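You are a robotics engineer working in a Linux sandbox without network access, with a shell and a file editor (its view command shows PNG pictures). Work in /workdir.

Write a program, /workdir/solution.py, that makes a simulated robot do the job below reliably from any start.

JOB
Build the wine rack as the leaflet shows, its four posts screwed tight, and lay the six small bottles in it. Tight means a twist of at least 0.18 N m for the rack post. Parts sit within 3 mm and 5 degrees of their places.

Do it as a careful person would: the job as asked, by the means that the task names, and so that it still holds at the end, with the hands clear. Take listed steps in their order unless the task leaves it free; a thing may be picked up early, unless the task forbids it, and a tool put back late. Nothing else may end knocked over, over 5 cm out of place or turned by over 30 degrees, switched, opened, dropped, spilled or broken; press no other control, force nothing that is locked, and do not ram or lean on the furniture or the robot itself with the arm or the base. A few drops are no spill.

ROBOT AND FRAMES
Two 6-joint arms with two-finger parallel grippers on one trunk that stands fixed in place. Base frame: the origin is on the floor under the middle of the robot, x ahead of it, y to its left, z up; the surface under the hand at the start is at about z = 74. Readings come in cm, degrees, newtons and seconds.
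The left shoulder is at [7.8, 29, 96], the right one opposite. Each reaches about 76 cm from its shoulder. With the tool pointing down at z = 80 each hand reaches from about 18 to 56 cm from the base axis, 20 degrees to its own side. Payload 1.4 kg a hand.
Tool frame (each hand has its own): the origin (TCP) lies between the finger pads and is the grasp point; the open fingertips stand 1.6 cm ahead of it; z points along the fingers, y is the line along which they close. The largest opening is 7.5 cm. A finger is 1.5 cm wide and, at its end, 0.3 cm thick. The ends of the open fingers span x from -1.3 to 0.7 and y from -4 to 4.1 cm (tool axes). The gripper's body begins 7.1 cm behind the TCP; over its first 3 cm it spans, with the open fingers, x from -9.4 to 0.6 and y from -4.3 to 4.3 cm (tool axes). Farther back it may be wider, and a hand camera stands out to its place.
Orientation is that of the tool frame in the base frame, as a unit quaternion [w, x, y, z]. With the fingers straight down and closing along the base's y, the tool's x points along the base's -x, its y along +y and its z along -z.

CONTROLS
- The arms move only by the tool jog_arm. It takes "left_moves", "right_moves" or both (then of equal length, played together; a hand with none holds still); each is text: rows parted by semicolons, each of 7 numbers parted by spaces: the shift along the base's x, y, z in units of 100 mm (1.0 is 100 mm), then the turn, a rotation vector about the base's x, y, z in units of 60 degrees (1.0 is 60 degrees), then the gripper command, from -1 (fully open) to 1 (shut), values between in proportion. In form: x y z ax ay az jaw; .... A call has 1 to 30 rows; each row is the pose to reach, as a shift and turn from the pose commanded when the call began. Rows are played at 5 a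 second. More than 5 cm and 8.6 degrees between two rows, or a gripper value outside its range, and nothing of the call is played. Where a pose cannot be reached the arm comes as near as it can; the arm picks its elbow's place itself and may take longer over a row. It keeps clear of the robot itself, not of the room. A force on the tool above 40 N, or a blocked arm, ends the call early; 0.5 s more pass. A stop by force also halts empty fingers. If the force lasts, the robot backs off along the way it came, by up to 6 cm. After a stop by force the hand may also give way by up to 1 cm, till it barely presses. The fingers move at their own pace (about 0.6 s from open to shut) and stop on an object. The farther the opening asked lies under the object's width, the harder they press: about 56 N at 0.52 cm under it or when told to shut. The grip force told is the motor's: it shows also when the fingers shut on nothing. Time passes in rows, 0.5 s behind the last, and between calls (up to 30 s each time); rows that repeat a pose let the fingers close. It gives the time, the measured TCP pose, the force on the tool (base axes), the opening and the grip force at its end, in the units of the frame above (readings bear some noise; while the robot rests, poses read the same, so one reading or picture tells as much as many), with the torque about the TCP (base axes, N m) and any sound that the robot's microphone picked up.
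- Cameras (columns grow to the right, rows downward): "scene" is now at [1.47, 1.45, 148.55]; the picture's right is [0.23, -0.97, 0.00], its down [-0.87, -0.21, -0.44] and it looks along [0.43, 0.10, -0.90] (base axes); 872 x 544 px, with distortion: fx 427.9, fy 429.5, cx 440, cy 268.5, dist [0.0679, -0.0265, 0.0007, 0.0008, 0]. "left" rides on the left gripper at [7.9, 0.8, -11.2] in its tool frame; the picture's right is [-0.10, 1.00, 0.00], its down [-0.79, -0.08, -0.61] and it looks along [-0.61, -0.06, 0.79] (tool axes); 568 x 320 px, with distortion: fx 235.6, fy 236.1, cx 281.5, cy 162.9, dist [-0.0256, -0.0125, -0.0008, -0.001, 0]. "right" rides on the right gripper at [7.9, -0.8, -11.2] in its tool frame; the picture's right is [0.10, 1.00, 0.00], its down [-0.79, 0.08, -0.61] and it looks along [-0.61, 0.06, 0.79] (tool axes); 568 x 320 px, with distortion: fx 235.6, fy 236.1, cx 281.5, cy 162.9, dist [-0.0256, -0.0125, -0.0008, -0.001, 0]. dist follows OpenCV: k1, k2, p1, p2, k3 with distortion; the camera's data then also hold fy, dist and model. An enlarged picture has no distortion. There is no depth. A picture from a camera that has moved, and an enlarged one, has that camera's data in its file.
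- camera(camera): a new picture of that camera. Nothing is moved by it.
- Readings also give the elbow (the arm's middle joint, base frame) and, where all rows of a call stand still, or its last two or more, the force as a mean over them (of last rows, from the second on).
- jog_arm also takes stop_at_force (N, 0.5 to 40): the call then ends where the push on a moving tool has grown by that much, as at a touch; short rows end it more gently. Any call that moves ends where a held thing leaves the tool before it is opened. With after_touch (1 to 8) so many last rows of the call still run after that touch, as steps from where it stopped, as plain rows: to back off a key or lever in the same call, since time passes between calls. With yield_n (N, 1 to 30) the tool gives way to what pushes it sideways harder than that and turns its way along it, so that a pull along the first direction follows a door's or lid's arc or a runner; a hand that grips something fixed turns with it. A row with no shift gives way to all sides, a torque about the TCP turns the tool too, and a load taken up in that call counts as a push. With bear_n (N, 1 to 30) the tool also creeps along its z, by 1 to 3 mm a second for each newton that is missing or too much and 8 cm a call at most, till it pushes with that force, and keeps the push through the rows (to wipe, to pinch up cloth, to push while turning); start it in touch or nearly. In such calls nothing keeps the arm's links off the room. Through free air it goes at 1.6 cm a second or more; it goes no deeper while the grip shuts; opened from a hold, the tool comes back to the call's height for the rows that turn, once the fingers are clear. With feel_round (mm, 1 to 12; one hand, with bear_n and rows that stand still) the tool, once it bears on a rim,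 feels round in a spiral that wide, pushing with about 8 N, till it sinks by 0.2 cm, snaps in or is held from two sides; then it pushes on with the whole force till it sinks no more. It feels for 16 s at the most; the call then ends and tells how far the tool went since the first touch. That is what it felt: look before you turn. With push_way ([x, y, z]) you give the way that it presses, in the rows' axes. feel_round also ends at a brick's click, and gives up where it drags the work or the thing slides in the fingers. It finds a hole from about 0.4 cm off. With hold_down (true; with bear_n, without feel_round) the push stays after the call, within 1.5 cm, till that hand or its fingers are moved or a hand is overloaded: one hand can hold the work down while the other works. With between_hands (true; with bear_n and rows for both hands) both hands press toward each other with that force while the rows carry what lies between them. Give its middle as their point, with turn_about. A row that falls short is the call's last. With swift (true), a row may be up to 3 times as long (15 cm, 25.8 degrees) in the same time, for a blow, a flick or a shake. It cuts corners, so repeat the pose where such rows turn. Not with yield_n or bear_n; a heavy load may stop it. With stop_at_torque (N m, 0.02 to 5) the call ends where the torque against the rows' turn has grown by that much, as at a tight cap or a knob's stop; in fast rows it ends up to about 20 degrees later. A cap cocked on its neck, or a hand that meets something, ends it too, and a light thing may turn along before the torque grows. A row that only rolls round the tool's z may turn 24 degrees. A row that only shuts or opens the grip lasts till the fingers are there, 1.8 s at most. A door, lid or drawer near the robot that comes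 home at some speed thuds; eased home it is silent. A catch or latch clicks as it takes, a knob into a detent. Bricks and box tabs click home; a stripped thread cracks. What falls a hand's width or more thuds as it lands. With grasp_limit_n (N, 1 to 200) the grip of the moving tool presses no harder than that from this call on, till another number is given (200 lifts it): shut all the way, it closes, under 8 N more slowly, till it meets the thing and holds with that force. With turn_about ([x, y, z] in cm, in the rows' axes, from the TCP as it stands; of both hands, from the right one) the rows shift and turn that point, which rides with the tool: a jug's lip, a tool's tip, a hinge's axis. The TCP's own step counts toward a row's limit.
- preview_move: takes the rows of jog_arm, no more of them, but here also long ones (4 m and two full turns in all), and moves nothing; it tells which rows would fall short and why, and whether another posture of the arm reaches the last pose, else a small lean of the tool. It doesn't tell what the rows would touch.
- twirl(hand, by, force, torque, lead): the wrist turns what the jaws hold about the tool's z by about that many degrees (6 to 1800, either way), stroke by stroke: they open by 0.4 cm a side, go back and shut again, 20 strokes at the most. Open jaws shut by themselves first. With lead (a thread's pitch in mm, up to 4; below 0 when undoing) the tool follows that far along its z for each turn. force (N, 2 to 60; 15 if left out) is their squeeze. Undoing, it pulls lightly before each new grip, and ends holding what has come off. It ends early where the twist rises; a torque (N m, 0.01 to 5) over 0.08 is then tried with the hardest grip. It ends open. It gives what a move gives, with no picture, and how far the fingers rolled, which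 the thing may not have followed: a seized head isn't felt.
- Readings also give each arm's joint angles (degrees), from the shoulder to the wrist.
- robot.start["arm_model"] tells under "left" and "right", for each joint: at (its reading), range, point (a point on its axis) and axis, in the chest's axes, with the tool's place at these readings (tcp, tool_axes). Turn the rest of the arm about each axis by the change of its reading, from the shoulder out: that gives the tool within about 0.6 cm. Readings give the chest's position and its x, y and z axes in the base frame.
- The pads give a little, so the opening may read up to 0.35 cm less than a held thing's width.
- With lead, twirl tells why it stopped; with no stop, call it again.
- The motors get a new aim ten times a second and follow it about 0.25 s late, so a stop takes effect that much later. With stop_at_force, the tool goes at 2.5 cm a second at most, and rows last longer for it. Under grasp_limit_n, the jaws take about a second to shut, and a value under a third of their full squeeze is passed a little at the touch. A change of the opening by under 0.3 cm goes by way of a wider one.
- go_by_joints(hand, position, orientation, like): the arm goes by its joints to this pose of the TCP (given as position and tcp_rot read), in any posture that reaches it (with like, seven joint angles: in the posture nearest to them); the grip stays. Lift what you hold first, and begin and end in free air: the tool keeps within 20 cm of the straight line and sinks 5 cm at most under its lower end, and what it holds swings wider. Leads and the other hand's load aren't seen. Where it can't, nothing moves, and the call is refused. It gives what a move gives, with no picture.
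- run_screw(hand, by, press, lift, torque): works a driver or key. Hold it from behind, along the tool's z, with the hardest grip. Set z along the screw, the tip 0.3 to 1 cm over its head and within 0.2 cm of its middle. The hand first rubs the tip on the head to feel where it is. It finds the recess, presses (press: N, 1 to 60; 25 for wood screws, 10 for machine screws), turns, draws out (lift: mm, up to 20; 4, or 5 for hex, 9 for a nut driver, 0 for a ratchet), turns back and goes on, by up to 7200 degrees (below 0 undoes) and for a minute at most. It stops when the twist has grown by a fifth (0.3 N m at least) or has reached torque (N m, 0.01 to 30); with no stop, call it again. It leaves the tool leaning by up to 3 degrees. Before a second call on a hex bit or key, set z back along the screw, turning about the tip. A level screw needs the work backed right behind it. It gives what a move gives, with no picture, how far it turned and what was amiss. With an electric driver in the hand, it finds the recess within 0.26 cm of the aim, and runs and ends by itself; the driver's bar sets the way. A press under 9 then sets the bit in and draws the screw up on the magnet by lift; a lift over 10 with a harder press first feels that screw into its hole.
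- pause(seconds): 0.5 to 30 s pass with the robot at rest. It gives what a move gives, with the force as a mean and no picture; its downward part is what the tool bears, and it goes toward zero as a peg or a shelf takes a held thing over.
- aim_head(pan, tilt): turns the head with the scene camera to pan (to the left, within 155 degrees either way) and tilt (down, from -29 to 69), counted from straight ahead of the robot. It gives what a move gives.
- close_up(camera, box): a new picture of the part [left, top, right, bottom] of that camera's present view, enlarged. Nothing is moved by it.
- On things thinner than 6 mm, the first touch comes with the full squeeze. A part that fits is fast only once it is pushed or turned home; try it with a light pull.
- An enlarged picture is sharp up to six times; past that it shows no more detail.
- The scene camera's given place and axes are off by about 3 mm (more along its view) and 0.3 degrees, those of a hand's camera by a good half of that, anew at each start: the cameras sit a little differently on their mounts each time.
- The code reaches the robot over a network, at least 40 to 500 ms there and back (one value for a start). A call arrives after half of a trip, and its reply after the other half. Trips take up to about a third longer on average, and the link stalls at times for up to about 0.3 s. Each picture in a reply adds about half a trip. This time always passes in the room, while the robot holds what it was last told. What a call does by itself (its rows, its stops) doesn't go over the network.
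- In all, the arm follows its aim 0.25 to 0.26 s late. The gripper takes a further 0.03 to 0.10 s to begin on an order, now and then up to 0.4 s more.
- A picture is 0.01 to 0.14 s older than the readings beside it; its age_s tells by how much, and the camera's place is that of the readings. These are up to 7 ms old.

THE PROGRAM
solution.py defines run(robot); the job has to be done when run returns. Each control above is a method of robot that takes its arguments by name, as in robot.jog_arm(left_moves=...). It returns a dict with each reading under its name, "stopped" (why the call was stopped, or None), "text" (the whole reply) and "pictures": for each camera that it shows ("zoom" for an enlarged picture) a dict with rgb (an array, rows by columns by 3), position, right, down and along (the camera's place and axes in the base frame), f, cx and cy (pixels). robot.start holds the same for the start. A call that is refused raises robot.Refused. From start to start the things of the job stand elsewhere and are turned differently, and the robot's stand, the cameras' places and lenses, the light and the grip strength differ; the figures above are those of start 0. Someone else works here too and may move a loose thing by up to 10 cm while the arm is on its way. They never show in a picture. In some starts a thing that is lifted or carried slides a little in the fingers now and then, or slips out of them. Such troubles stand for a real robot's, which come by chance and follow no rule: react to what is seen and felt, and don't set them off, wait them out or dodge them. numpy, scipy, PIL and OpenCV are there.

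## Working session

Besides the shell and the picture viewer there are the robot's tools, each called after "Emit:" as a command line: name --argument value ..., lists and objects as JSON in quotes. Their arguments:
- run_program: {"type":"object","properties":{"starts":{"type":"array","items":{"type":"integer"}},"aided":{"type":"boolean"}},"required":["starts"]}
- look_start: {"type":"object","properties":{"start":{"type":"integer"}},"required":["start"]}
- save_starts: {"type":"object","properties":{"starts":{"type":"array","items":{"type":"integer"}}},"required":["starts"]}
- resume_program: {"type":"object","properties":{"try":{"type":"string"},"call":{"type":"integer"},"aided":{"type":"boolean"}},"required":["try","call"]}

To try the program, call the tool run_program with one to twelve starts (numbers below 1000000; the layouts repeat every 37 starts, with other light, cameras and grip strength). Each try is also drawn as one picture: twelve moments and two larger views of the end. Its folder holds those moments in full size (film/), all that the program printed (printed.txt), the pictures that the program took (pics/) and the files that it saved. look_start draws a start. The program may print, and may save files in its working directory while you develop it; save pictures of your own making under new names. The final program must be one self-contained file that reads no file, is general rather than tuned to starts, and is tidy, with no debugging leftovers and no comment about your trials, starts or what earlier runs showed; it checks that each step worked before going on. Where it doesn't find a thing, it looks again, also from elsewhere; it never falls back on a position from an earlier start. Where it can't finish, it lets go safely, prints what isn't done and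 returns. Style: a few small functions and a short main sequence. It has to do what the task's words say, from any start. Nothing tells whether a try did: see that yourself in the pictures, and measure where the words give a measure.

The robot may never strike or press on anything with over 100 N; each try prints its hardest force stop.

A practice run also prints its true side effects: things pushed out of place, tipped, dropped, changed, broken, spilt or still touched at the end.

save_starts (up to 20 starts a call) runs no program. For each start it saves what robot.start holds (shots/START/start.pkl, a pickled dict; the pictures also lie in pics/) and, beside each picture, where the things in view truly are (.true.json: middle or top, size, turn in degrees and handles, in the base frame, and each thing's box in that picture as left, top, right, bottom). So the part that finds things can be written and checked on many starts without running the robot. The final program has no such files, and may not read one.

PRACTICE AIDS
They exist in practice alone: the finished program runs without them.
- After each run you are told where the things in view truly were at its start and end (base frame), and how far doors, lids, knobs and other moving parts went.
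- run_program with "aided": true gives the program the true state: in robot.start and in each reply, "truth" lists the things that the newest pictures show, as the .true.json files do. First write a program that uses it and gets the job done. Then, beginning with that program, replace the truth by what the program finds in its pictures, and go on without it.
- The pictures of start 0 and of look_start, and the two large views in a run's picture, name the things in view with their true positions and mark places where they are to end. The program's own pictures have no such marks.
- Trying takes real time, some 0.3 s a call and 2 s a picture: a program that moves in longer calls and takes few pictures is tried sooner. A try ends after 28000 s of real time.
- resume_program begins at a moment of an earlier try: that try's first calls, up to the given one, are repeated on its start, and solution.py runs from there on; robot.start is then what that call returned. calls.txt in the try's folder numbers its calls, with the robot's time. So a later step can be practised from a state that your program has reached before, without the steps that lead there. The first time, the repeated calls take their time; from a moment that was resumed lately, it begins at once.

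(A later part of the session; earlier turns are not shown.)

```bash
cd /workdir; cat src/e_arm.py src/f_cell.py
```

```text
# ---------------------------------------------------------------- the robot

PARK = np.array([-125, 8, 78, 80, 90, 0.0])
LAG = np.array([0.45, 1.2, 1.0, 1.0, 0.9, 0.9])
POSTURE, WIDE = 0.35, 7.5
HEAD_VIEW, HAND_VIEW = np.array([872, 544]), (568, 320)


class Link:
    """Calls the robot's controls and keeps the newest readings."""

    def __init__(self, robot):
        self.robot, self.now = robot, robot.start

    def __call__(self, control, **arguments):
        try:
            reply = getattr(self.robot, control)(**arguments)
        except self.robot.Refused as why:
            raise Trouble(f'{control} was refused: {why}') from None
        self.now = {**self.now, **reply}
        return reply

    def picture(self, camera, box):
        shot = next(iter(self('close_up', camera=camera, box=[int(v) for v in box])['pictures'].values()))
        T = shift(*shot['position'])
        T[:3, :3] = Rotation.from_matrix(np.c_[shot['right'], shot['down'], shot['along']]).as_matrix()
        return Picture(shot['rgb'], T, shot['f'], (shot['cx'], shot['cy']))


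def finger_section(z):
    """A finger's least x and its thickness at z (tool axes)."""
    return np.interp(z, [-6.5, -2.5, 1.6], [-9.4, -3.6, -0.8]), np.interp(z, [-6.5, -2.5, 1.6], [2.4, 1.1, 0.3])


@functools.cache
def hand_balls(side, width):
    """Balls that fill the hand (tool frame); those far from the pads include some slack."""
    balls = []
    for z in (1.45, 0.7, -0.2, -1.2, -2.4, -3.7, -5.0, -6.3):
        back, thick = finger_section(z)
        r = thick / 2
        for x in np.linspace(0.7 - r, back + r, int((0.7 - back) / max(0.8, 2 * r)) + 2):
            balls += [(x, way * (width / 2 + r), z, 1.2 * r) for way in (-1, 1)]
    balls += [(x, y, -8.7, 2.0) for x in (-0.7, -3.2, -5.6, -8.1) for y in (-3, -1, 1, 3)]
    balls += [(-4.4, 0, z, 3.8) for z in (-12, -15, -18)] + [(x, 0.5 * side, -13, 1.7) for x in (1, 3.5, 6)]
    return np.array(balls + [(8.8, 0.8 * side, -12.3, 2.4)])


LINK_BALLS = {0: np.array([(0, 0, z, 6) for z in (20, 26)], float),
              1: np.array([(x, 0, 1 + x / 5, 5.5) for x in (5, 10, 15, 20)]),
              2: np.array([(0, 0, 0, 5), (3.7, 0, 1, 4.5)]),
              3: np.array([(0, 0, 0, 4), (0, 0, 4, 4.5), (0, 0, 7, 3.5)])}


class Arm:
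    """One arm. Its joints truly stand at reading + offset, and their friction makes them stop short of their aim."""

    def __init__(self, link, name):
        self.link, self.name, self.side = link, name, SIDE[name]
        self.aim, self.jaw, self.way = self.reading, WIDE, np.ones(6)
        self.lag, self.sag = LAG.copy(), np.zeros(6)
        self.errors, self.doubt = np.zeros(15), np.diag([2.5 ** 2] * 6 + [POSTURE ** 2] * 6 + [0.4 ** 2] * 3)
        self.held, self.grip = None, None

    @property
    def reading(self):
        return np.delete(self.link.now[f'{self.name}_joint angles'], 2)

    @property
    def offset(self):
        return self.errors[:6] + self.errors[6:12]

    @property
    def q(self):
        return self.reading + self.offset

    @property
    def T(self):
        return shift(*self.errors[12:]) @ forward(self.side, self.q)

    @property
    def width(self):
        return self.link.now[f'{self.name}_width']

    @property
    def parked(self):
        return np.abs(self.q - PARK).max() < 8

    def reach(self, T):
        """Joint angles for tool poses, and their margin from the limits."""
        q, spare = inverse(self.side, shift(*-self.errors[12:]) @ T)
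        return q, np.minimum(np.minimum(q - self.offset - LOWEST, HIGHEST - q + self.offset).min(-1), 8 * spare)

    def joints(self, T):
        q, margin = self.reach(T)
        if np.min(margin) < 0:
            raise Trouble(f'out of the {self.name} arm\'s reach')
        return q

    def balls(self, q, width=None, loaded=False):
        """Centres (one set for each row of q) and radii of the balls that fill arm, hand and load."""
        frames = links(self.side, q)
        hand = hand_balls(self.side, round(max(self.width, self.jaw) if width is None else width, 1))
        parts = [(frames[k], balls) for k, balls in LINK_BALLS.items()] + [(frames[-1], hand)]
        if loaded and self.held:
            parts.append((frames[-1] @ self.grip, self.held.kind.balls))
        return np.concatenate([apply(T, b[:, :3]) for T, b in parts], -2) + self.errors[12:], np.concatenate([b[:, 3] for _, b in parts])

    # -------- moving

    def rows(self, aims):
        moves = between(forward(self.side, self.aim), forward(self.side, np.array(aims))) / TWIST_UNITS / [10, 10, 10, 60, 60, 60]
        return ';'.join(' '.join(f'{v:.5f}' for v in (*row, 1 - 2 * self.jaw / WIDE)) for row in moves)

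    def paced(self, aims, pace):
        """The aims with more between them, so that no row goes farther than pace cm."""
        out = [self.aim]
        for aim in np.clip(aims, LOWEST, HIGHEST):
            way = forward(self.side, np.linspace(out[-1], aim, 9))
            cm, deg = apart(way[:-1], way[1:])
            out += list(np.linspace(out[-1], aim, 2 + int(8 * max(cm.max() / pace, deg.max() / min(8.2, 3 * pace))))[1:])
        return out[1:]

    def play(self, aims, pace=3.0, **options):
        """Sends the motors through these aims. Gives why the arm stopped early, or None."""
        aims = self.paced(aims, pace)
        while aims:
            turns = apart(forward(self.side, self.aim), forward(self.side, np.array(aims[:30])))[1]
            count = int(np.cumprod(turns < 168).sum())
            stopped = self.link('jog_arm', **{f'{self.name}_moves': self.rows(aims[:count])}, **options)['stopped']
            self.aim, aims = self.reading if stopped else aims[count - 1], aims[count:]
            self.carry()
            if stopped:
                return stopped

    def push(self, aims, pace=3.0, **options):
        stopped = self.play(aims, pace, **options)
        if stopped:
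            raise Trouble(f'the {self.name} arm was stopped: {stopped}')

    def carry(self):
        if self.held:
            self.held.T = self.T @ self.grip

    def leads(self, path):
        """Aims that take the joints along the path in spite of their friction."""
        aims, last, lead = [], self.q, self.aim - self.reading
        for q in path:
            moving = np.abs(q - last) > 0.1
            self.way = np.where(moving, np.sign(q - last), self.way)
            lead, last = np.where(moving, self.sag + self.lag * self.way, lead), np.where(moving, q, last)
            aims.append(q - self.offset + lead)
        return aims

    def follow(self, path, pace=3.0, free=True):
        """Takes the joints along a path. Where that ends in free air, what they lack tells of their friction and load."""
        moving = np.abs(np.array(path) - self.q).max(0) > 0.1
        aims = self.leads(path)
        self.push(aims + aims[-1:], pace)
        if free:
            error = np.clip(path[-1] - self.q, -1, 1) * moving
            self.sag = np.clip(self.sag + 0.5 * error, -3, 3)
            self.lag = np.clip(self.lag + 0.25 * error * self.way + 0.05 * (LAG - self.lag), 0.4 * LAG, 1.8 * LAG)

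    def glide(self, T, pace=1.0, free=True):
        """Takes the tool along a straight line."""
        self.follow(self.joints(straight(self.T, T, pace, 2.5 * pace)), 1.5 * pace + 2, free)

    def settle(self, T, within, points=np.zeros((1, 3)), tries=5):
        """Corrects the tool's pose till these points of it are near enough to their places; height counts half."""
        for _ in range(tries):
            if norm((apply(T, points) - apply(self.T, points)) * [1, 1, 0.5], axis=1).max() < within and apart(T, self.T)[1] < 8 * within:
                return
            self.glide(T)

    def wiggle(self, T, size, rows=24):
        """Aims at T while each joint swings across its friction by some degrees more."""
        aim = self.joints(T) - self.offset + self.sag
        swing = np.sin(2 * np.pi * np.arange(1, rows + 1)[:, None] / [4.3, 5.2, 6.1, 4.7, 3.9, 7.3] + RNG.uniform(0, 6.3, 6))
        self.push([*(aim + swing * (self.lag + size * np.array([1, 1, 1, 1.7, 1.7, 3]))), aim], 4.5)

    def relax(self):
        """Stops pressing."""
        self.push([self.reading + self.sag])

    def set_jaw(self, width, **options):
        self.jaw = float(np.clip(width, 0, WIDE))
        self.push([self.aim] * 3, **options)

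    def resync(self):
        """Makes the motors' aim known again."""
        now = self.link.now
        self.link('go_by_joints', hand=self.name, position=now[f'{self.name}_position'], orientation=now[f'{self.name}_tcp_rot'],
                  like=now[f'{self.name}_joint angles'])
        self.aim, self.sag = np.delete(now[f'{self.name}_joint angles'], 2), np.zeros(6)

    # -------- the joints' errors: a lasting part, one that changes with the posture, and a shift of the whole arm

    def forget_posture(self, degrees):
        keep = np.r_[np.ones(6), np.full(6, np.exp(-degrees / 40)), np.ones(3)]
        self.errors *= keep
        self.doubt = self.doubt * np.outer(keep, keep) + np.diag(1 - keep ** 2) * POSTURE ** 2

    def pose_doubt(self):
        H = np.c_[np.tile(jacobian(self.side, self.q), 2), np.eye(6, 3)]
        return H, H @ self.doubt @ H.T + spread(0.03, 0.05)

    def learn(self, T, cov):
        """Takes in that the tool was seen at T."""
        for _ in range(2):
            H, before = self.pose_doubt()
            gain = self.doubt @ H.T @ inv(before)
            self.errors += gain @ between(self.T, T)
        after = inv(inv(before) + inv(cov + spread(0.1, 0.2)))
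        self.doubt -= gain @ (before - after) @ gain.T
        self.carry()

    def picture(self):
        """What the hand's camera sees, with the fingers masked."""
        picture = self.link.picture(self.name, (0, 0, *HAND_VIEW))
        picture.T = self.T @ inv(forward(self.side, self.reading)) @ picture.T
        for way in (-1, 1):
            for ends in ((1.7, -2.5), (-2.5, -7.1)):
                picture.hide(apply(self.T, np.array([
                    (x, way * (self.width / 2 + y), z) for z in ends for back, thick in [finger_section(z)] for x in (0.7, back) for y in (0, thick)])))
        picture.hide(apply(self.T, grid((0.8, -9.4), (-4.4, 4.4), (-6.9, -10.1))))
        return picture


# ---------------------------------------------------------------- the cell: what is where, looking at it, and moving through it

def block(name, size, T):
    return Thing(Kind(name, size, [Slab(size, 0.05)]), T)


class Cell:
    """things holds all that has been found; those of them that are built into the rack are also in rack."""

    def __init__(self, robot):
        self.link = Link(robot)
        self.arms = [Arm(self.link, name) for name in SIDE]
        self.things, self.rack, self.wary = [], [], True
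        self.fixed = [block('trunk', (40, 90, 30), shift(-3.5, 0, 58.5)), block('neck', (16, 16, 70), shift(0, 0, 88))]
        self.fixed += [block('shoulder', (13, 13, 12), shift(6, y, 88)) for y in (-30, 30)]
        self.head, self.head_fix, self.lens = None, np.eye(4), robot.start['pictures']['scene']['dist']

    def all(self, *kinds):
        return [t for t in self.things if t.kind in kinds]

    def loose(self, kinds=LOOSE):
        return [t for t in self.all(*kinds) if t not in self.rack and all(t is not arm.held for arm in self.arms)]

    @property
    def base(self):
        return self.rack[0]

    # -------- looking

    def head_boxes(self, points):
        u = (self.head.pixels(points) - self.head.centre) / self.head.f
        r2 = (u ** 2).sum(1, keepdims=True).clip(0, 1.5)
        u = u * (1 + self.lens[0] * r2 + self.lens[1] * r2 ** 2) * self.head.f + self.head.centre
        return u.min(0), u.max(0)

    def head_picture(self, low, high):
        """An enlarged picture from the head that holds this box of its view, with the arms masked."""
        half = HEAD_VIEW * np.clip(((high - low) / HEAD_VIEW).max(), 0.22, 1) / 2
        middle = np.clip((low + high) / 2, half, HEAD_VIEW - half)
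        picture = self.link.picture('scene', np.r_[middle - half, middle + half])
        picture.T = self.head_fix @ picture.T
        picture.hide(grid((5, 16.5), (-45, 45), 88.5))
        for arm in self.arms:
            picture.hide_balls(*arm.balls(arm.q, arm.width))
        return picture

    def close_up(self, things, margin=12):
        low, high = self.head_boxes(np.vstack([t.balls[0] for t in things]))
        return self.head_picture(low - margin, high + margin)

    def overview(self):
        """The whole table from the head, with both arms out of the way."""
        for arm in self.arms:
            self.park(arm)
        low, high = np.clip(self.head_boxes(grid((18, 84), (-78, 78), TABLE)), 0, HEAD_VIEW)
        size = HEAD_VIEW * (high[0] - low[0] + 24) / 3 / HEAD_VIEW[0]
        corners = grid(np.linspace(low[0], high[0] - size[0], 3), (high[1] - size[1], high[1] - 2 * size[1] + 10))
        return mosaic([self.head_picture(corner, corner + size) for corner in corners])

    def look(self, arm, landmarks=None):
        """Takes a picture with the hand's camera and learns from the things in it where the hand truly is."""
        picture, T = arm.picture(), arm.T
        mount, cov = inv(picture.T) @ T, arm.pose_doubt()[1]
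        landmarks = [t for t in landmarks or self.things if t is not arm.held and t.dist(T[:3, 3], 40) < 40]
        for widen in (1.5, 9):
            picture.T = inv(search(picture, landmarks, self.things, T[:3, 3], cov * widen)) @ T @ inv(mount)
            after = adjust([picture], landmarks, self.things, [([picture], T[:3, 3], cov)])[1]
            found, counts = np.array([support(picture, t, self.things) for t in landmarks]).T
            if found @ counts > 0.5 * counts.sum() + 20:
                arm.learn(picture.T @ mount, after)
                return picture, True
        picture.T = T @ inv(mount)
        return picture, False

    def track(self, picture, things, cov, centre=None):
        """Fits things, as one body, to a picture. Gives the share of their edges that are found, and how many show."""
        centre, before = things[0].middle if centre is None else centre, [t.T for t in things]
        motion = search(picture, things, self.things, centre, cov)
        for thing in things:
            thing.T = motion @ thing.T
        adjust([picture], things, self.things, [(things, centre, cov)])
        found, counts = np.array([support(picture, t, self.things) for t in things]).T
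        share = found @ counts / max(counts.sum(), 1)
        if share < 0.5 or counts.sum() < 25:
            for thing, T in zip(things, before):
                thing.T = T
        return share, counts.sum()

    # -------- moving

    def gaps(self, centres, radii, skip=()):
        """For the table and each obstacle, how far each set of balls keeps from it."""
        low, high = centres.reshape(-1, 3).min(0) - 9, centres.reshape(-1, 3).max(0) + 9
        gaps = {None: (centres[..., 2] - TABLE - radii).min(-1)}
        for thing in self.fixed + self.things:
            reach = np.abs(thing.T[:3, :3]) @ thing.kind.size / 2
            if thing not in skip and (thing.middle + reach > low).all() and (thing.middle - reach < high).all():
                gaps[thing] = (thing.dist(centres, 9.0) - radii).min(-1)
        return gaps

    def clearance(self, arm, q):
        return np.min(list(self.gaps(*arm.balls(q, loaded=True), [arm.held]).values()), 0)

    def route(self, arm, goal):
        """Joint angles to pass through to the goal, clear of everything."""
        ends = np.array([arm.q, goal])
        tight = self.clearance(arm, ends)
        weight = np.array([1, 1, 0.8, 0.5, 0.45, 0.3])

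        def free(a, b):
            q = np.linspace(a, b, 2 + int(np.abs((b - a) * weight).sum() / 2))
            need = np.minimum(2.2, (tight - 0.3 + 0.05 * np.abs((q[:, None] - ends) * weight).sum(-1)).min(1))
            return (self.clearance(arm, q) > need).all()

        def grow(tree, target):
            near = min(tree, key=lambda path: norm((path[-1] - target) * weight))
            q = near[-1] + (target - near[-1]) * min(1, 20 / norm((target - near[-1]) * weight))
            if free(near[-1], q):
                tree.append(near + [q])
                return tree[-1]

        if free(*ends):
            return [goal]
        trees = [[ends[0]]], [[goal]]
        for k in range(1200):
            target = ends[0] + RNG.uniform() * (goal - ends[0]) + RNG.normal(size=6) * RNG.uniform(5, 20 + k / 10) - [0, 8, 4, 0, 0, 0]
            new = grow(trees[k % 2], np.clip(target, LOWEST + 6, HIGHEST - 6))
            if new:
                other = min(trees[1 - k % 2], key=lambda path: norm((path[-1] - new[-1]) * weight))
                if free(new[-1], other[-1]):
                    path = (new + other[::-1])[::1 - 2 * (k % 2)]
                    break
        else:
            raise Trouble(f'no free way for the {arm.name} arm')
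        for _ in range(25):
            i, j = np.sort(RNG.integers(len(path) - 1, size=2))
            a, b = (path[k] + RNG.uniform() * (path[k + 1] - path[k]) for k in (i, j))
            if i < j and free(a, b):
                path[i + 1:j + 1] = [a, b]
        return path[1:]

    def travel(self, arm, goal):
        for other in self.arms:
            if other is not arm and np.abs(goal - PARK).max() > 1:
                self.park(other)
        path = self.route(arm, goal)
        arm.forget_posture(norm(goal - arm.q))
        arm.follow(path)
        if np.abs(goal - arm.q).max() > 2.5:
            arm.resync()
            arm.follow([goal])

    def park(self, arm):
        if not arm.parked:
            self.travel(arm, PARK)


# ---------------------------------------------------------------- taking stock

ALL_KINDS = (BASE, LEAFLET, BOARD, *LOOSE)
LOOKOUTS = ((30, 8, 82, 82, 90, 45), (-25, 20, 70, 80, 100, -65), (5, 38, 46, 82, 80, -105))
MORE_LOOKOUTS = ((-15, 35, 47, 82, 90, 110), (-55, 10, 80, 82, 90, -70), (25, 30, 56, 82, 90, -112))


def lacking(cell):
    return [kind for kind in ALL_KINDS if len(cell.all(kind)) < kind.count]


def weed(cell, picture):
    """Forgets the loose things that are not where the picture should show them, and gives them."""
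    lost = [t for t in cell.loose() if gone(picture, t, cell.things)]
    for thing in lost:
        cell.things.remove(thing)
    return lost


def look_around(cell, lookouts, pictures, anyway=False):
    """Looks down on the table from above all things, for those that are hidden from the head."""
    for arm, q in itertools.product(cell.arms, lookouts):
        if anyway or lacking(cell):
            cell.travel(arm, np.array(q, float))
            picture, placed = cell.look(arm)
            if placed:
                pictures.append(picture)
                for some in pictures[::-1] if weed(cell, picture) else [picture]:
                    find(some, cell.things, lacking(cell))


def get_ready(cell):
    """Clears the head's view, finds everything, and learns how the cameras and the joints err."""
    for arm in cell.arms:
        arm.resync()
        arm.push([arm.aim + [0, -12, 0, -8, 0, 0], np.r_[PARK[0], -12, 100, 70, PARK[4:]], PARK], 4)
    cell.link('aim_head', pan=0, tilt=60)
    cell.head = cell.link.picture('scene', (0, 0, *HEAD_VIEW))
    view = cell.overview()
    find(view, cell.things, ALL_KINDS)
    parts, given = cell.all(BASE, *LOOSE), view.T
    adjust([view], parts, cell.things, [([view], view.eye, spread([0.02, 0.02, 0.4], [0.3, 0.3, 0.01]))]
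           + [([t], t.middle, sliding(1, 2)) for t in parts], (3, 2, 1.5, 1.2))
    for thing in cell.all(BOARD, LEAFLET):
        refine(view, thing, cell.things, sliding(0.5, 1))
    cell.head_fix = view.T @ inv(given)
    cell.head.T = cell.head_fix @ cell.head.T
    pictures = [view]
    look_around(cell, LOOKOUTS, pictures, anyway=True)
    look_around(cell, MORE_LOOKOUTS, pictures)
    if not cell.all(BASE):
        raise Trouble('the base was not found')
    cell.rack = cell.all(BASE)


def survey(cell):
    """Finds out anew where everything is."""
    view = cell.overview()
    if not any(cell.track(view, cell.rack, sliding(cm, 3 * cm))[0] > 0.6 for cm in (0.5, 2, 5, 5, 8, 8)):
        raise Trouble('the rack was not found')
    for thing in cell.all(BOARD) + cell.loose():
        cell.track(view, [thing], leeway(thing, 0.4))
    weed(cell, view)
    find(view, cell.things, lacking(cell))
    look_around(cell, LOOKOUTS + MORE_LOOKOUTS, [view])
```

```bash
cd /workdir; cat src/h_handle.py src/j_job.py
```

```text
# ---------------------------------------------------------------- taking things and putting them down

def sight(cell, arm, body, cov):
    """Looks with the hand's camera and makes sure of where these things, one body, are."""
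    picture, _ = cell.look(arm)
    if cell.track(picture, body, cov)[0] < 0.5:
        raise Trouble(f'the {body[0].kind.name} is not where it was')
    return picture


def reach_for(cell, arm, thing, source, grasp, body):
    """Brings the open fingers round the thing (a part of body), looking at it again and again on the way."""
    hold, tool = inv(body[0].T) @ source @ grasp.G, source @ grasp.G
    openings = (3.0, 2.4, 1.9, 1.4)
    costs = [judge(cell, arm, thing, source, grasp, opening=opening)[0][0] + 0.25 * k for k, opening in enumerate(openings)]
    jaw = grasp.width + openings[np.argmin(costs)]
    q, margin = arm.reach(shift(z=np.array([12.0, 8, 4, 0])) @ tool @ shift(z=-APPROACH))
    arm.set_jaw(jaw)
    cell.travel(arm, q[np.argmax(np.minimum(margin / 2, cell.clearance(arm, q)).clip(max=1.5))])
    picture, _ = cell.look(arm)
    if cell.wary and weed(cell, picture):
        raise Trouble('something has been moved')
    cell.track(picture, body, leeway(body[0], 0.5))
    cell.travel(arm, arm.joints(body[0].T @ hold @ shift(z=-APPROACH)))
    sight(cell, arm, body, leeway(body[0], 0.5))
    arm.glide(body[0].T @ hold @ shift(z=-0.55 * APPROACH))
    sight(cell, arm, body, leeway(body[0], 0.25))
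    arm.settle(body[0].T @ hold @ shift(z=-0.5 * APPROACH), 0.25)
    arm.glide(body[0].T @ hold)
    arm.settle(body[0].T @ hold, 0.2, tries=3)


def shut(arm, grasp, force):
    arm.set_jaw(0, grasp_limit_n=force)
    if abs(arm.width - grasp.width) > 0.4:
        arm.push([arm.aim] * 5)
    if abs(arm.width - grasp.width) > 0.4:
        arm.set_jaw(grasp.width + 2)
        raise Trouble('the fingers did not close on it')


def squared(kind, grip):
    """The thing's pose in the hand once the pads have centred it and turned it to fit."""
    across = unit(np.cross(grip[:3, 2], [0, 1, 0]))
    side = np.cross(across, grip[:3, 2]) if kind.round else grip[:3, 1]
    grip = twist(np.r_[0, 0, 0, np.cross(side * np.sign(side[1]), [0, 1, 0])], np.zeros(3)) @ grip
    return shift(y=-grip[1, 3]) @ grip


def check_grip(cell, arm, picture, doubt=1.0):
    """Sees how the held thing sits in the fingers; it may have slid or turned between the pads."""
    axes = np.kron(np.eye(2), arm.T[:3, :3])
    slight, slid = spread([0.15, 0.15, 0.15], [0.5, doubt, 0.5]), spread([0.9, 0.15, 0.9], [0.7, 9, 0.7])
    tries, before = [], arm.held.T
    for cov, handicap in ((slight, 0), (slid, 0.06), (slid, 0.06)):
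        arm.held.T = before
        tries.append((cell.track(picture, [arm.held], axes @ cov @ axes.T, arm.T[:3, 3])[0] - handicap, arm.held.T))
        if tries[-1][0] > 0.78:
            break
    share, arm.held.T = max(tries, key=lambda pair: pair[0])
    if share < 0.45:
        raise Trouble(f'the {arm.held.kind.name} does not sit in the fingers as it should')
    arm.grip = inv(arm.T) @ arm.held.T


def pick(cell, step):
    arm, thing, planned = step.arm, step.thing, inv(step.thing.T) @ step.source
    reach_for(cell, arm, thing, step.source, step.grasp, [thing])
    shut(arm, step.grasp, 200)
    arm.held, arm.grip = thing, squared(thing.kind, inv(arm.T) @ thing.T @ planned)
    arm.glide(shift(z=LIFT) @ arm.T)
    check_grip(cell, arm, cell.look(arm)[0], 2)


def let_go(arm, opening=1.5):
    arm.relax()
    arm.held = None
    arm.set_jaw(arm.width + opening)
    arm.glide(arm.T @ shift(z=-APPROACH))


def carry(cell, arm, goal):
    cell.travel(arm, arm.joints(shift(z=LIFT) @ goal @ inv(arm.grip)))


def set_down(cell, arm, goal):
    thing = arm.held
    carry(cell, arm, goal)
    picture = cell.look(arm)[0]
    check_grip(cell, arm, picture)
    arm.glide(shift(z=1) @ goal @ inv(arm.grip))
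    arm.settle(shift(z=1) @ goal @ inv(arm.grip), 0.25)
    arm.glide(shift(z=-0.35) @ goal @ inv(arm.grip), 0.5, free=False)
    thing.T = shift(*(thing.T - goal)[:2, 3]) @ goal
    let_go(arm, 2)
    sight(cell, arm, [thing], leeway(thing, 0.7))


def put_away(cell, arm):
    """Puts what the hand holds on the nearest free spot."""
    thing, grasp = arm.held, Grasp(inv(arm.grip), arm.width, 0)
    spots, costs = free_spots(cell, thing, thing.kind.rests[:1 + thing.kind.round], 200)
    for spot in spots[np.argsort(costs)]:
        ways = judge(cell, arm, thing, spot, grasp)[0]
        if ways.min() < BLOCKED / 2:
            return set_down(cell, arm, spot @ thing.kind.symmetries[ways.argmin()])
    raise Trouble(f'no room to put the {thing.kind.name} down')


# ---------------------------------------------------------------- building things in

class Fitting:
    """The thing that an arm holds, and its place in the base's frame."""

    def __init__(self, cell, arm, goal):
        self.cell, self.arm, self.thing, self.place = cell, arm, arm.held, goal

    def tool(self, height):
        return shift(z=height) @ self.cell.base.T @ self.place @ inv(self.arm.grip)

    @property
    def miss(self):
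        """How far the thing's ends are from their places, in the base's axes."""
        ends = self.thing.kind.ends
        return apply(inv(self.cell.base.T) @ self.thing.T, ends) - apply(self.place, ends)

    def watch(self, doubt=1.0):
        check_grip(self.cell, self.arm, sight(self.cell, self.arm, self.cell.rack, sliding(0.3, 0.7)), doubt)

    def hover(self, height, within):
        self.arm.glide(self.tool(height + 1))
        self.watch()
        self.arm.glide(self.tool(height))
        self.arm.settle(self.tool(height), within, apply(self.arm.grip, self.thing.kind.ends[:2 - (self.thing.kind is POST)]))

    def thread(self, pin, seat):
        """Puts the thing's holes over pins that reach so high above its place, till it is no higher than seat."""
        for _ in range(5):
            self.hover(pin + 0.5, 0.15)
            self.arm.glide(self.tool(seat - 0.5), 0.6, free=False)
            for size in (0.1, 0.3, 0.6, 0.9):
                self.watch(3)
                if self.miss[:, 2].max() < seat and np.abs(self.miss[0, :2]).max() < 0.35:
                    return
                if np.abs(self.miss[:, :2]).max() > 1:
                    break
                self.arm.wiggle(self.tool(seat - 1.2), size)
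            self.arm.relax()
            self.arm.glide(shift(z=pin + 1.5 - self.miss[:, 2].min()) @ self.arm.T)
        raise Trouble(f'the {self.thing.kind.name} does not go on')

    def lay(self):
        """Lays a bottle into the notches."""
        for _ in range(6):
            self.hover(0.6, 0.15)
            self.arm.glide(self.tool(-0.25), 0.5, free=False)
            self.watch(2)
            if np.abs(self.miss[:, 1]).max() < 0.18 and np.abs(self.miss).max() < 0.45:
                return
        raise Trouble('the bottle does not lie well')

    def screw(self, grasp):
        """Turns a post that sits on its stud, stroke by stroke, till it is tight."""
        arm, place = self.arm, self.cell.base.T @ self.place
        free = judge(self.cell, arm, self.thing, place, grasp)[0] < BLOCKED / 2
        top, bottom = (15 * np.argmin(np.r_[way[:12], False]) for way in (free[1:], free[:0:-1]))
        excess = max(0, top + bottom - 150) / 2
        top, bottom = (top - excess, excess - bottom) if bottom > excess else (150 - bottom, -bottom)

        def sweep(a, b, height):
            return arm.joints(shift(z=height) @ self.cell.base.T @ self.place @ turn('z', np.linspace(a, b, 2 + int(abs(b - a) / 7))) @ grasp.G)

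        start, turned, stops = 0, 0, 0
        while stops < 2:
            if turned > 2200:
                raise Trouble('the post does not get tight')
            shut(arm, grasp, 26)
            stopped = start > bottom + 10 and arm.play(arm.leads(sweep(start, bottom, -0.1)), stop_at_torque=0.26)
            turned, stops = turned + start - bottom, stops + 1 if stopped else 0
            arm.relax()
            now = heading((inv(self.cell.base.T @ self.place) @ arm.T @ inv(grasp.G))[:3, 0])
            arm.held, self.thing.T = None, self.cell.base.T @ self.place
            if stops < 2:
                arm.set_jaw(5.5)
                arm.follow(sweep(now, top, 0.1))
                if turned < 200:
                    sight(self.cell, arm, self.cell.rack, sliding(0.3, 0.7))
                arm.settle(shift(z=0.1) @ self.cell.base.T @ self.place @ turn('z', top) @ grasp.G, 0.2, tries=3)
                start = top

    def finish(self):
        """Lets go, and sees that the thing sits in its place."""
        cell, thing = self.cell, self.thing
        let_go(self.arm)
        picture = sight(cell, self.arm, cell.rack, sliding(0.3, 0.7))
        share = cell.track(picture, [thing], spread(0.2, 1))[0]
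        if share < 0.5 or np.abs(self.miss).max() > 0.3:
            raise Trouble(f'the {thing.kind.name} does not sit in its place')
        if thing.kind is not BOTTLE:
            thing.T = cell.base.T @ self.place
        cell.rack.append(thing)


def build_in(cell, step, place):
    fitting, kind = Fitting(cell, step.arm, place), step.thing.kind
    carry(cell, step.arm, cell.base.T @ place)
    fitting.watch()
    if kind is BOTTLE:
        fitting.lay()
    elif kind is POST:
        fitting.thread(STUD_TOP - SLAB - TAB, 0.75)
        fitting.screw(step.grasp)
    else:
        fitting.thread((STUD_TOP if place[2, 3] < STUD_TOP else SLAB + TAB + POST.size[2]) - place[2, 3], 0.25)
    fitting.finish()


def perform(cell, step):
    """Makes one carry; or, if things are in its way, takes one of them aside."""
    for _ in range(3):
        if step.blockers:
            step = step_aside(cell, step.blockers[0])
    if step.blockers:
        raise Trouble(f'too much is in the way of the {step.thing.kind.name}')
    place = inv(cell.base.T) @ step.goal
    pick(cell, step)
    if step.final:
        build_in(cell, step, place)
    else:
        set_down(cell, step.arm, step.goal)


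# ---------------------------------------------------------------- the job

def rail_slots(z):
    return [(BOTTLE_RAIL, [shift(0, 5.5, z)]), (NECK_RAIL, [shift(0, -5.5, z)])]


def bottle_slots(z):
    return [(BOTTLE, [shift(x, BOTTLE_SHIFT, z + BOTTLE_AXIS) @ turn('x', 90) for x in (-7.5, 0, 7.5)])]


UPPER = SLAB + TAB + POST_BODY
LEAFLET_STEPS = {'the lower rails': rail_slots(SLAB),
                 'the posts': [(POST, [shift(x, y, SLAB + TAB) for x, y, _ in STUDS])],
                 'the lower bottles': bottle_slots(SLAB),
                 'the upper rails': rail_slots(UPPER),
                 'the cross ties': [(TIE, [shift(x, 0, UPPER + TAB) @ turn('z', 90) for x in (-13.5, 13.5)])],
                 'the upper bottles': bottle_slots(UPPER)}


def empty_slots(cell, kind, slots):
    built = [apply(inv(cell.base.T), t.middle) for t in cell.rack if t.kind is kind]
    return [slot for slot in slots if all(norm(apply(slot, kind.middle) - middle) > 2 for middle in built)]


def fill_slot(cell, kind, slots):
    if not cell.loose([kind]):
        raise Trouble(f'no {kind.name} was found')
    perform(cell, best_step(cell, cell.loose([kind]), cell.base.T @ np.array(empty_slots(cell, kind, slots))))


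def free_hand(cell, arm):
    """Leaves the hand empty and clear of everything."""
    if arm.held and arm.width < 0.4:
        cell.things.remove(arm.held)
        arm.held = None
    if arm.held:
        arm.glide(shift(z=LIFT) @ arm.T)
        put_away(cell, arm)
    elif not arm.parked and cell.clearance(arm, arm.q) < 1.5:
        let_go(arm)


def recover(cell):
    for arm in cell.arms:
        free_hand(cell, arm)
    survey(cell)


def persist(cell, done, action):
    """Repeats the action till done() holds; after each trouble everything is put down and looked for anew."""
    troubles, shaken = 0, False
    for _ in range(60):
        try:
            if shaken:
                recover(cell)
            if done():
                return
            cell.wary, shaken = not shaken, False
            action()
        except Trouble as trouble:
            print(f'trouble: {trouble}')
            troubles, shaken = troubles + 1, True
            if troubles > 8:
                raise
    raise Trouble('it took too many moves')


def run(robot):
    cell, to_do = Cell(robot), ['the base', *LEAFLET_STEPS]
    try:
        get_ready(cell)
        persist(cell, lambda: base_is_placed(cell), lambda: drag_base(cell))
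        cell.base.T = cell.base.T @ BASE.symmetries[int(cell.base.T[0, 1] < 0)]
        for name, groups in LEAFLET_STEPS.items():
            to_do.pop(0)
            for kind, slots in groups:
                persist(cell, lambda: not empty_slots(cell, kind, slots), lambda: fill_slot(cell, kind, slots))
        for arm in cell.arms:
            cell.park(arm)
        print('done')
    except Trouble as trouble:
        print(f'{trouble}; not done: {", ".join(to_do)}')
```

```bash
cd /workdir; cat src/c_vision.py src/d_find.py
```

```text
# ---------------------------------------------------------------- pictures, and fitting the things' edges to them

DIRECTIONS = 12
# Bounds of brightness, redness and yellowness (logarithms), counted from the table's wood.
COLOURS = {'slate': [((-0.8, -0.2, -0.6), (0.35, 0.0, -0.22))],
           'walnut': [((-1.5, 0.02, -0.4), (0.25, 0.26, 0.12))],
           'oak': [((-1.1, -0.08, -0.07), (0.7, 0.07, 0.45))],
           'birch': [((0.05, -0.12, -0.25), (0.9, 0.0, 0.12))],
           'wood': [((-1.1, -0.12, -0.25), (0.9, 0.07, 0.45))],
           'red': [((-1.8, 0.22, -0.8), (0.4, 1.5, 0.1))],
           'steel': [((-1.2, -0.2, -0.6), (1.0, 0.0, -0.05))],
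           'paper': [((0.0, -0.2, -0.5), (1.2, 0.0, -0.14))],
           'glass': [((-4, -1, -1), (-0.45, 0.02, 0.5)), ((-4, -1, -1), (1.2, 0.04, -0.12))]}


class Picture:
    """An undistorted picture. T is its camera's pose; hidden marks the pixels that show the robot."""

    def __init__(self, rgb, T, f, centre):
        self.rgb, self.T, self.f, self.centre = rgb, T, f, np.array(centre, float)
        self.size = np.array(rgb.shape[1::-1])
        self.lab = cv2.GaussianBlur(cv2.cvtColor(rgb.astype(np.float32) / 255, cv2.COLOR_RGB2Lab), (0, 0), 0.8)
        self.hidden = np.pad(np.zeros(self.size[::-1] - 8, np.uint8), 4, constant_values=1)
        self.masks = {}

    @property
    def eye(self):
        return self.T[:3, 3]

    def pixels(self, P, T=np.eye(4)):
        C = apply(inv(self.T) @ T, P)
        return C[..., :2] / np.maximum(C[..., 2:], 0.05) * self.f + self.centre

    def places(self, u, z):
        """Where the rays of these pixels reach the height z."""
        rays = np.c_[(u - self.centre) / self.f, np.ones(len(u))] @ self.T[:3, :3].T
        return self.eye + rays * (z - self.eye[2]) / np.minimum(rays[:, 2:], -0.01)

    def cells(self, u):
        column, row = (np.clip(u[..., k] + 0.5, 0, self.size[k] - 1).astype(int) for k in (0, 1))
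        return row * self.size[0] + column

    def shows(self, u):
        return self.hidden.take(self.cells(u)) == 0

    def hide_balls(self, centres, radii):
        depth = apply(inv(self.T), centres)[:, 2]
        ahead = depth > radii + 1
        for u, r in zip(self.pixels(centres[ahead]), self.f * radii[ahead] / depth[ahead]):
            cv2.circle(self.hidden, tuple(u.astype(int)), int(r) + 1, 1, -1)

    def hide(self, P):
        hull = cv2.convexHull(np.clip(self.pixels(P), -9999, 9999).astype(np.int32))
        cv2.fillConvexPoly(self.hidden, hull, 1)
        cv2.polylines(self.hidden, [hull], True, 1, 6)

    def project(self, T, P, D):
        """Those edge points of a thing at T that show: places, pixels and the edges' normals in the picture."""
        P, D = apply(T, P), D @ T[:3, :3].T
        u = self.pixels(P)
        ok = self.shows(u)
        way = unit(self.pixels(P[ok] + 0.01 * D[ok]) - u[ok])
        return P[ok], u[ok], way[:, ::-1] * [-1, 1]

    def pull(self, P, n):
        """How many pixels each point moves along its normal for a cm in x, y and z."""
        C = apply(inv(self.T), P)
        return np.c_[n, -(n * C[:, :2]).sum(1) / C[:, 2]] * self.f / C[:, 2:] @ self.T[:3, :3].T

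    def sample(self, u):
        u = u.astype(np.float32)
        return cv2.remap(self.lab, u[..., 0], u[..., 1], cv2.INTER_LINEAR, borderMode=cv2.BORDER_REPLICATE)

    def nearest_edge(self, u, n, reach):
        """Offset of the likeliest edge along each normal, and its weight (0: none)."""
        k = np.arange(-2 * int(2.5 * reach + 3), 2 * int(2.5 * reach + 3) + 1) / 2
        a, b, c = (self.sample(u[:, None] + n[:, None] * k[:, None] + aside * n[:, None, ::-1] * [1, -1]) for aside in (-1.2, 0, 1.2))
        mean = (a + b + c) / 3
        slope = norm(mean[:, 4:] - mean[:, :-4], axis=2) / 2 - 0.2 * norm(c - a, axis=2)[:, 2:-2]
        k, before, peak, after = k[3:-3], slope[:, :-2], slope[:, 1:-1], slope[:, 2:]
        merit = np.where((peak > before) & (peak >= after) & (peak > 0.8), np.minimum(peak, 5) * np.exp(-0.5 * (k / reach) ** 2), 0)
        best = np.arange(len(u)), merit.argmax(1)
        found = merit[best] > 0
        bend = np.minimum(before[best] - 2 * peak[best] + after[best], -1e-6)
        return (k[best[1]] + 0.25 * (before[best] - after[best]) / bend) * found, np.minimum(peak[best] / 3, 1) * found

    def edge_map(self):
        """Which pixels lie on edges, and the angle of each pixel's gradient."""
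        gx, gy = (cv2.Sobel(self.lab, cv2.CV_32F, *k, scale=1 / 8) for k in ((1, 0), (0, 1)))
        a, b = (gx * gx - gy * gy).sum(2), 2 * (gx * gy).sum(2)
        angle, strength = np.arctan2(b, a) / 2, 100 * np.hypot(a, b) ** 0.5
        edge = cv2.Canny((strength * np.cos(angle)).astype(np.int16), (strength * np.sin(angle)).astype(np.int16), 120, 220, L2gradient=True)
        return edge > 0, np.arctan2(cv2.blur(b, (3, 3)), cv2.blur(a, (3, 3))) / 2

    def distances(self):
        """For each direction, every pixel's distance (in quarters) from the nearest edge whose normal points that way."""
        edge, way = self.edge_map[0], self.edge_map[1] * (DIRECTIONS / np.pi)
        maps = np.empty((DIRECTIONS, *edge.shape), np.uint8)
        for k in range(DIRECTIONS):
            blank = np.ones(edge.shape, np.uint8)
            blank[edge] = np.abs((way[edge] - k + DIRECTIONS / 2) % DIRECTIONS - DIRECTIONS / 2) > 1.1
            maps[k] = 4 * np.minimum(cv2.distanceTransform(blank, cv2.DIST_L2, 3), 63)
        return maps

    def tones(self):
        tones = np.log(cv2.blur(self.rgb, (3, 3)) + np.float32(6)) @ np.float32([[1 / 3, 1, 0], [1 / 3, -1.42, 1], [1 / 3, 0.42, -1]])
        some = tones[::5, ::5]
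        return tones - np.median(some[(some[..., 2] > 0.2) & (np.abs(some[..., 1] - 0.07) < 0.1) & (some[..., 0] > 3.7)], 0)

    def match(self, u, n, width):
        """How well each row of pixels with normals n lies on the picture's edges, from 0 to 1."""
        cells, way = self.cells(u), np.round(heading(n) * (DIRECTIONS / 180)).astype(int) % DIRECTIONS
        worth = 1 / (1 + (np.arange(256) / (4 * width)) ** 2)
        return np.where(self.hidden.take(cells), 0.3, worth.take(self.distances.take(cells + way * self.hidden.size))).mean(-1)

    def painted(self, colour, u):
        """For each row of pixels, the share that has this colour; a hidden pixel counts half."""
        if colour not in self.masks:
            self.masks[colour] = np.any([cv2.inRange(self.tones, *bounds) for bounds in COLOURS[colour]], 0)
        cells = self.cells(u)
        return np.where(self.hidden.take(cells), 0.5, self.masks[colour].take(cells)).mean(-1)


def mosaic(tiles, low=(15, -88), high=(92, 88), scale=10):
    """Pictures from one place, joined into one that looks straight down and covers this part of the table."""
    def lens(p):
        return np.array([[p.f, 0, p.centre[0]], [0, p.f, p.centre[1]], [0, 0, 1]]) @ p.T[:3, :3].T

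    eye, size = tiles[0].eye, (np.subtract(high, low) * scale)[::-1].tolist()
    view = Picture(np.zeros((9, 9, 3), np.uint8), shift(*eye) @ turn('z', -90) @ turn('x', 180), scale * (eye[2] - TABLE), (high - eye[:2])[::-1] * scale)
    total, weights = np.zeros((*size[::-1], 3), np.float32), np.zeros(size[::-1], np.float32)
    for tile in tiles:
        H = lens(view) @ inv(lens(tile))
        weight = cv2.warpPerspective(cv2.distanceTransform(np.pad(np.ones(tile.size[::-1] - 4, np.uint8), 2), cv2.DIST_L2, 3), H, size)
        total += cv2.warpPerspective(tile.rgb, H, size, flags=cv2.INTER_CUBIC) * weight[..., None]
        weights += weight
    view = Picture(np.uint8(total / np.maximum(weights, 1e-3)[..., None]), view.T, view.f, view.centre)
    view.hidden[weights < 3] = 1
    return view


def search(picture, things, others, centre, cov, tries=2400):
    """The motion of the things, within cov, that best lays their edges on the picture's."""
    P, _, n = joined([picture.project(t.T, *t.edges(picture.eye, others)) for t in things])
    if len(P) < 10:
        return np.eye(4)
    some = RNG.permutation(len(P))[:180]
    P, n, scale = P[some], n[some], np.linalg.cholesky(cov).T
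    X = np.vstack([np.zeros(6), RNG.normal(size=(tries, 6))])
    for keep, width in ((40, 10), (40, 7), (20, 5), (20, 3.5), (10, 2.5), (10, 2)):
        match = picture.match(picture.pixels(P, twist(X @ scale, centre)), n, width)
        best = X[np.argsort(0.002 * (X ** 2).sum(1) - match)[:keep]]
        more = tries // 3
        X = np.vstack([best, best[RNG.integers(keep, size=more)] + RNG.normal(size=(more, 6)) * RNG.uniform(0.2, 1, (more, 1)) * width / 35])
    return twist(best[0] @ scale, centre)


def adjust(pictures, things, others, groups, reaches=(4, 3, 2, 1.5, 1.2, 1.2)):
    """Moves groups (members, centre, cov) of cameras or things so that the things' edges meet the pictures'.

    Gives the groups' twists and their covariance."""
    prior = np.zeros((6 * len(groups),) * 2)
    for k, (_, _, cov) in enumerate(groups):
        prior[6 * k:6 * k + 6, 6 * k:6 * k + 6] = inv(cov)
    total, firmness = np.zeros(len(prior)), prior
    for count, reach in enumerate(reaches):
        if count % 3 == 0:
            edges = [(p, t, t.edges(p.eye, others)) for p in pictures for t in things]
        rows = []
        for p, t, lines in edges:
            P, u, n = p.project(t.T, *lines)
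            if len(P):
                g = p.pull(P, n)
                rows.append(np.column_stack([*p.nearest_edge(u, n, reach)] + [
                    ((t in members) - (p in members)) * np.c_[g, np.cross(P - centre, g)] for members, centre, _ in groups]))
        if not rows:
            break
        rows = np.vstack(rows)
        offset, weight, J, x = rows[:, 0], rows[:, 1], rows[:, 2:], np.zeros(len(prior))
        for width in (0.8, 0.8, 0.4, 0.4, 0.4, 0.4):
            w = weight / (1 + ((offset - J @ x) / (reach * width)) ** 2) ** 2
            firmness = J.T @ (J * w[:, None]) + prior
            x = np.linalg.solve(firmness, J.T @ (w * offset) - prior @ total)
        total += x
        for k, (members, centre, _) in enumerate(groups):
            for member in members:
                member.T = twist(x[6 * k:6 * k + 6], centre) @ member.T
    return total, inv(firmness)


def support(picture, thing, others):
    """The share of a thing's edge points that lie on edges of the picture, and how many of them show."""
    P, u, n = picture.project(thing.T, *thing.edges(picture.eye, others))
    if not len(P):
        return 0.0, 0
    offset, weight = picture.nearest_edge(u, n, 1.5)
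    slack = np.maximum(1.2, 0.05 * norm(picture.pull(P, n), axis=1))
    return np.mean((weight > 0) & (np.abs(offset) < slack)), len(P)


# ---------------------------------------------------------------- finding things

def level(P, flats):
    """Height of the surface under each point: the table, a board or the base."""
    z = np.full(P.shape[:-1], TABLE)
    for flat in flats:
        over = (np.abs(apply(inv(flat.T), P)[..., :2]) < flat.kind.size[:2] / 2).all(-1)
        z[over] = TABLE + (SLAB if flat.kind is BASE else flat.kind.size[2])
    return z


def facing(kind, T, eye):
    """Round things are turned about their axis so that their x points toward the eye."""
    return T @ turn('z', heading(((eye - T[..., :3, 3])[..., None, :] @ T[..., :3, :3])[..., 0, :])) if kind.round else T


def put_down(kind, rest, x, y, yaw, flats):
    """The pose that a thing takes there; one that lies across a board's edge is tilted."""
    T = shift(x, y, TABLE) @ turn('z', yaw)
    if kind not in LOOSE or kind.round and rest[2, 2] > 0.9:
        return shift(z=level(T[:3, 3], flats) - TABLE if kind in LOOSE else 0) @ T @ rest
    centres, radii = apply(rest, kind.balls[:, :3]), kind.balls[:, 3]
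    lowest, weight = centres[:, 2] - radii, np.average(centres[:, 0], weights=radii ** 3)
    slopes = np.linspace(-0.15, 0.15, 31)
    lifts = (level(apply(T, centres), flats) - TABLE - lowest + lowest.min() - slopes[:, None] * centres[:, 0]).max(1)
    best = np.argmin(lifts + slopes * weight + 0.3 * np.abs(slopes))
    return T @ shift(z=lifts[best]) @ turn('y', -np.degrees(slopes[best])) @ rest


def paint_share(picture, kind, T):
    return np.prod([0.15 + 0.85 * picture.painted(colour, picture.pixels(P, T)) for colour, P in kind.paint.items()], 0)


def seeds(picture, P, D, n):
    """Rows of x, y and yaw that lay some level edge point (P, D) of a thing on some edge of the picture."""
    edge, angle = picture.edge_map
    v, u = RNG.choice(np.argwhere(edge & (picture.hidden == 0)), n).T
    k = RNG.choice(np.flatnonzero(np.abs(D[:, 2]) < 0.2), n)
    here, there = (picture.places(np.c_[u - d * np.sin(angle[v, u]), v + d * np.cos(angle[v, u])], TABLE + 0.4 + P[k, 2:]) for d in (0, 1))
    yaw = heading(there - here) - heading(D[k]) + RNG.choice((0, 180), n)
    return np.c_[here[:, :2] - (turn('z', yaw)[:, :2, :3] @ P[k, :, None])[..., 0], yaw]


def guesses(picture, kind, rest, keep):
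    """The likeliest x, y and yaw for a thing that rests in this way."""
    standing = kind.round and rest[2, 2] > 0.9
    P, D = Thing(kind, rest).edges(np.array([50.0, 0, 70]) if standing else np.array([-30.0 * (kind is LEAFLET), 0, 150]))
    scale, turning = picture.f / (picture.eye[2] - TABLE), 0 if standing else 115 / kind.size.max()

    def rate(X, count, width):
        T = facing(kind, shift(X[:, 0], X[:, 1], TABLE + 0.4) @ turn('z', X[:, 2]) @ rest, picture.eye)
        paint, some = paint_share(picture, kind, T), RNG.permutation(len(P))[:count]
        ok = paint > 0.35
        u = picture.pixels(P[some], T[ok])
        way = picture.pixels(P[some] + 0.1 * D[some], T[ok]) - u
        paint[ok] = picture.match(u, way[..., ::-1] * [-1, 1], width * scale) * paint[ok] ** 0.5
        return paint * ok

    if standing:
        X = picture.places(RNG.uniform(0, picture.size, (40000, 2)), TABLE)
    else:
        X = seeds(picture, apply(rest, P), D @ rest[:3, :3].T, 50000)
    X = X[(X[:, 0] > 12) & (X[:, 0] < 82) & (np.abs(X[:, 1]) < 76)]
    for cells, count, width in ((200, 24, 0.6), (60, 50, 0.4), (30, 80, 0.25), (20, 110, 0.2), (keep, 150, 0.15)):
        scores = np.concatenate([rate(part, count, width) for part in np.array_split(X, 1 + len(X) // 3000)])
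        X = X[np.argsort(-scores)[:20 * cells]]
        best = X[np.sort(np.unique(np.floor(X[:, :2] / 3) @ [1, 100], return_index=True)[1])[:cells]]
        X = np.repeat(best, 30, 0)
        X += RNG.normal(size=X.shape) * [width, width, width * turning] * (np.arange(len(X))[:, None] % 30) / 18
    return best


def sliding(cm, deg):
    """Covariance for a thing that may have slid on its surface."""
    return spread([cm, cm, 0.02], [0.15, 0.15, deg])


def leeway(thing, cm):
    """Covariance for a resting thing whose place is known to about so many cm."""
    if thing.kind.round and thing.T[2, 2] > 0.9:
        return spread([cm, cm, 0.1], [0.1, 0.1, 0.01])
    return spread([cm, cm, 0.1], [0.7, 0.7, 80 * cm / thing.kind.size.max()])


def refine(picture, thing, others, cov, reaches=(4, 3, 2, 1.5, 1.2)):
    """Fits one thing to a picture. Gives the share of its edges that are found, and the share that show."""
    adjust([picture], [thing], others, [([thing], thing.middle, cov)], reaches)
    found, count = support(picture, thing, others)
    return found, count / max(1, len(thing.edges(picture.eye)[0]))


def overlaps(thing, others):
    if thing.kind is BOARD:
        return any(t.kind is BOARD and norm(t.middle - thing.middle) < 25 for t in others)
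    centres, radii = thing.balls
    return any((t.dist(centres, 3) < 0.5 * radii - 0.3).mean() > 0.08 for t in others if t.kind is not BOARD)


def gone(picture, thing, others):
    """Whether the picture shows the thing's place well, and the thing is not there."""
    trial = Thing(thing.kind, thing.T)
    found, shown = refine(picture, trial, [t for t in others if t is not thing], spread(0.3, [0.5, 0.5, 2]))
    return shown > 0.6 and found < 0.42


def find(picture, known, kinds):
    """Adds to known the things of these kinds that it lacks and that show in the picture."""
    def lower(thing):
        level_pose = thing.T @ inv(rests[thing])
        (x, y), yaw, u = level_pose[:2, 3], heading(level_pose[:3, 0]), picture.pixels(thing.middle[None])
        for _ in range(3 * (thing.kind is not LEAFLET)):
            thing.T = put_down(thing.kind, rests[thing], x, y, yaw, [t for t in known if t.kind in (BOARD, BASE) and t is not thing])
            x, y = picture.places(u, thing.middle[2])[0, :2] - thing.middle[:2] + [x, y]

    def merit(thing):
        if overlaps(thing, known):
            return 0
        found, shown = refine(picture, thing, known, spread(0.4, 2 if thing.kind is LEAFLET else [0.3, 0.3, 2]))
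        return (0.3 + (found - 0.3) * min(1, 1.3 * shown)) * paint_share(picture, thing.kind, thing.T) ** 0.5

    def cover(thing):
        if thing.kind is LEAFLET:
            picture.hide(apply(thing.T, grid((-15, 15), (-21, 21), 0)))
        elif thing.kind in LOOSE:
            picture.hide_balls(*thing.balls)

    hidden = picture.hidden.copy()
    for thing in known:
        cover(thing)
    for kind in [kind for kind in kinds for _ in range(2)]:
        lacking = kind.count - sum(t.kind is kind for t in known)
        rests = {Thing(kind, shift(x, y, TABLE + 0.4) @ turn('z', yaw) @ rest): rest
                 for rest in kind.rests * bool(lacking) for x, y, yaw in guesses(picture, kind, rest, 2 * lacking + 2)}
        for thing in rests:
            lower(thing)
        merits = {thing: merit(thing) for thing in rests}
        while lacking and merits and max(merits.values()) > (0.5 if kind in LOOSE else 0.4):
            best = max(merits, key=merits.get)
            before, merits[best] = merits[best], merit(best)
            if merits[best] >= before - 0.03:
                best.merit = merits.pop(best)
                lower(best)
                known.append(best)
                cover(best)
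                lacking -= 1
    picture.hidden = hidden
```

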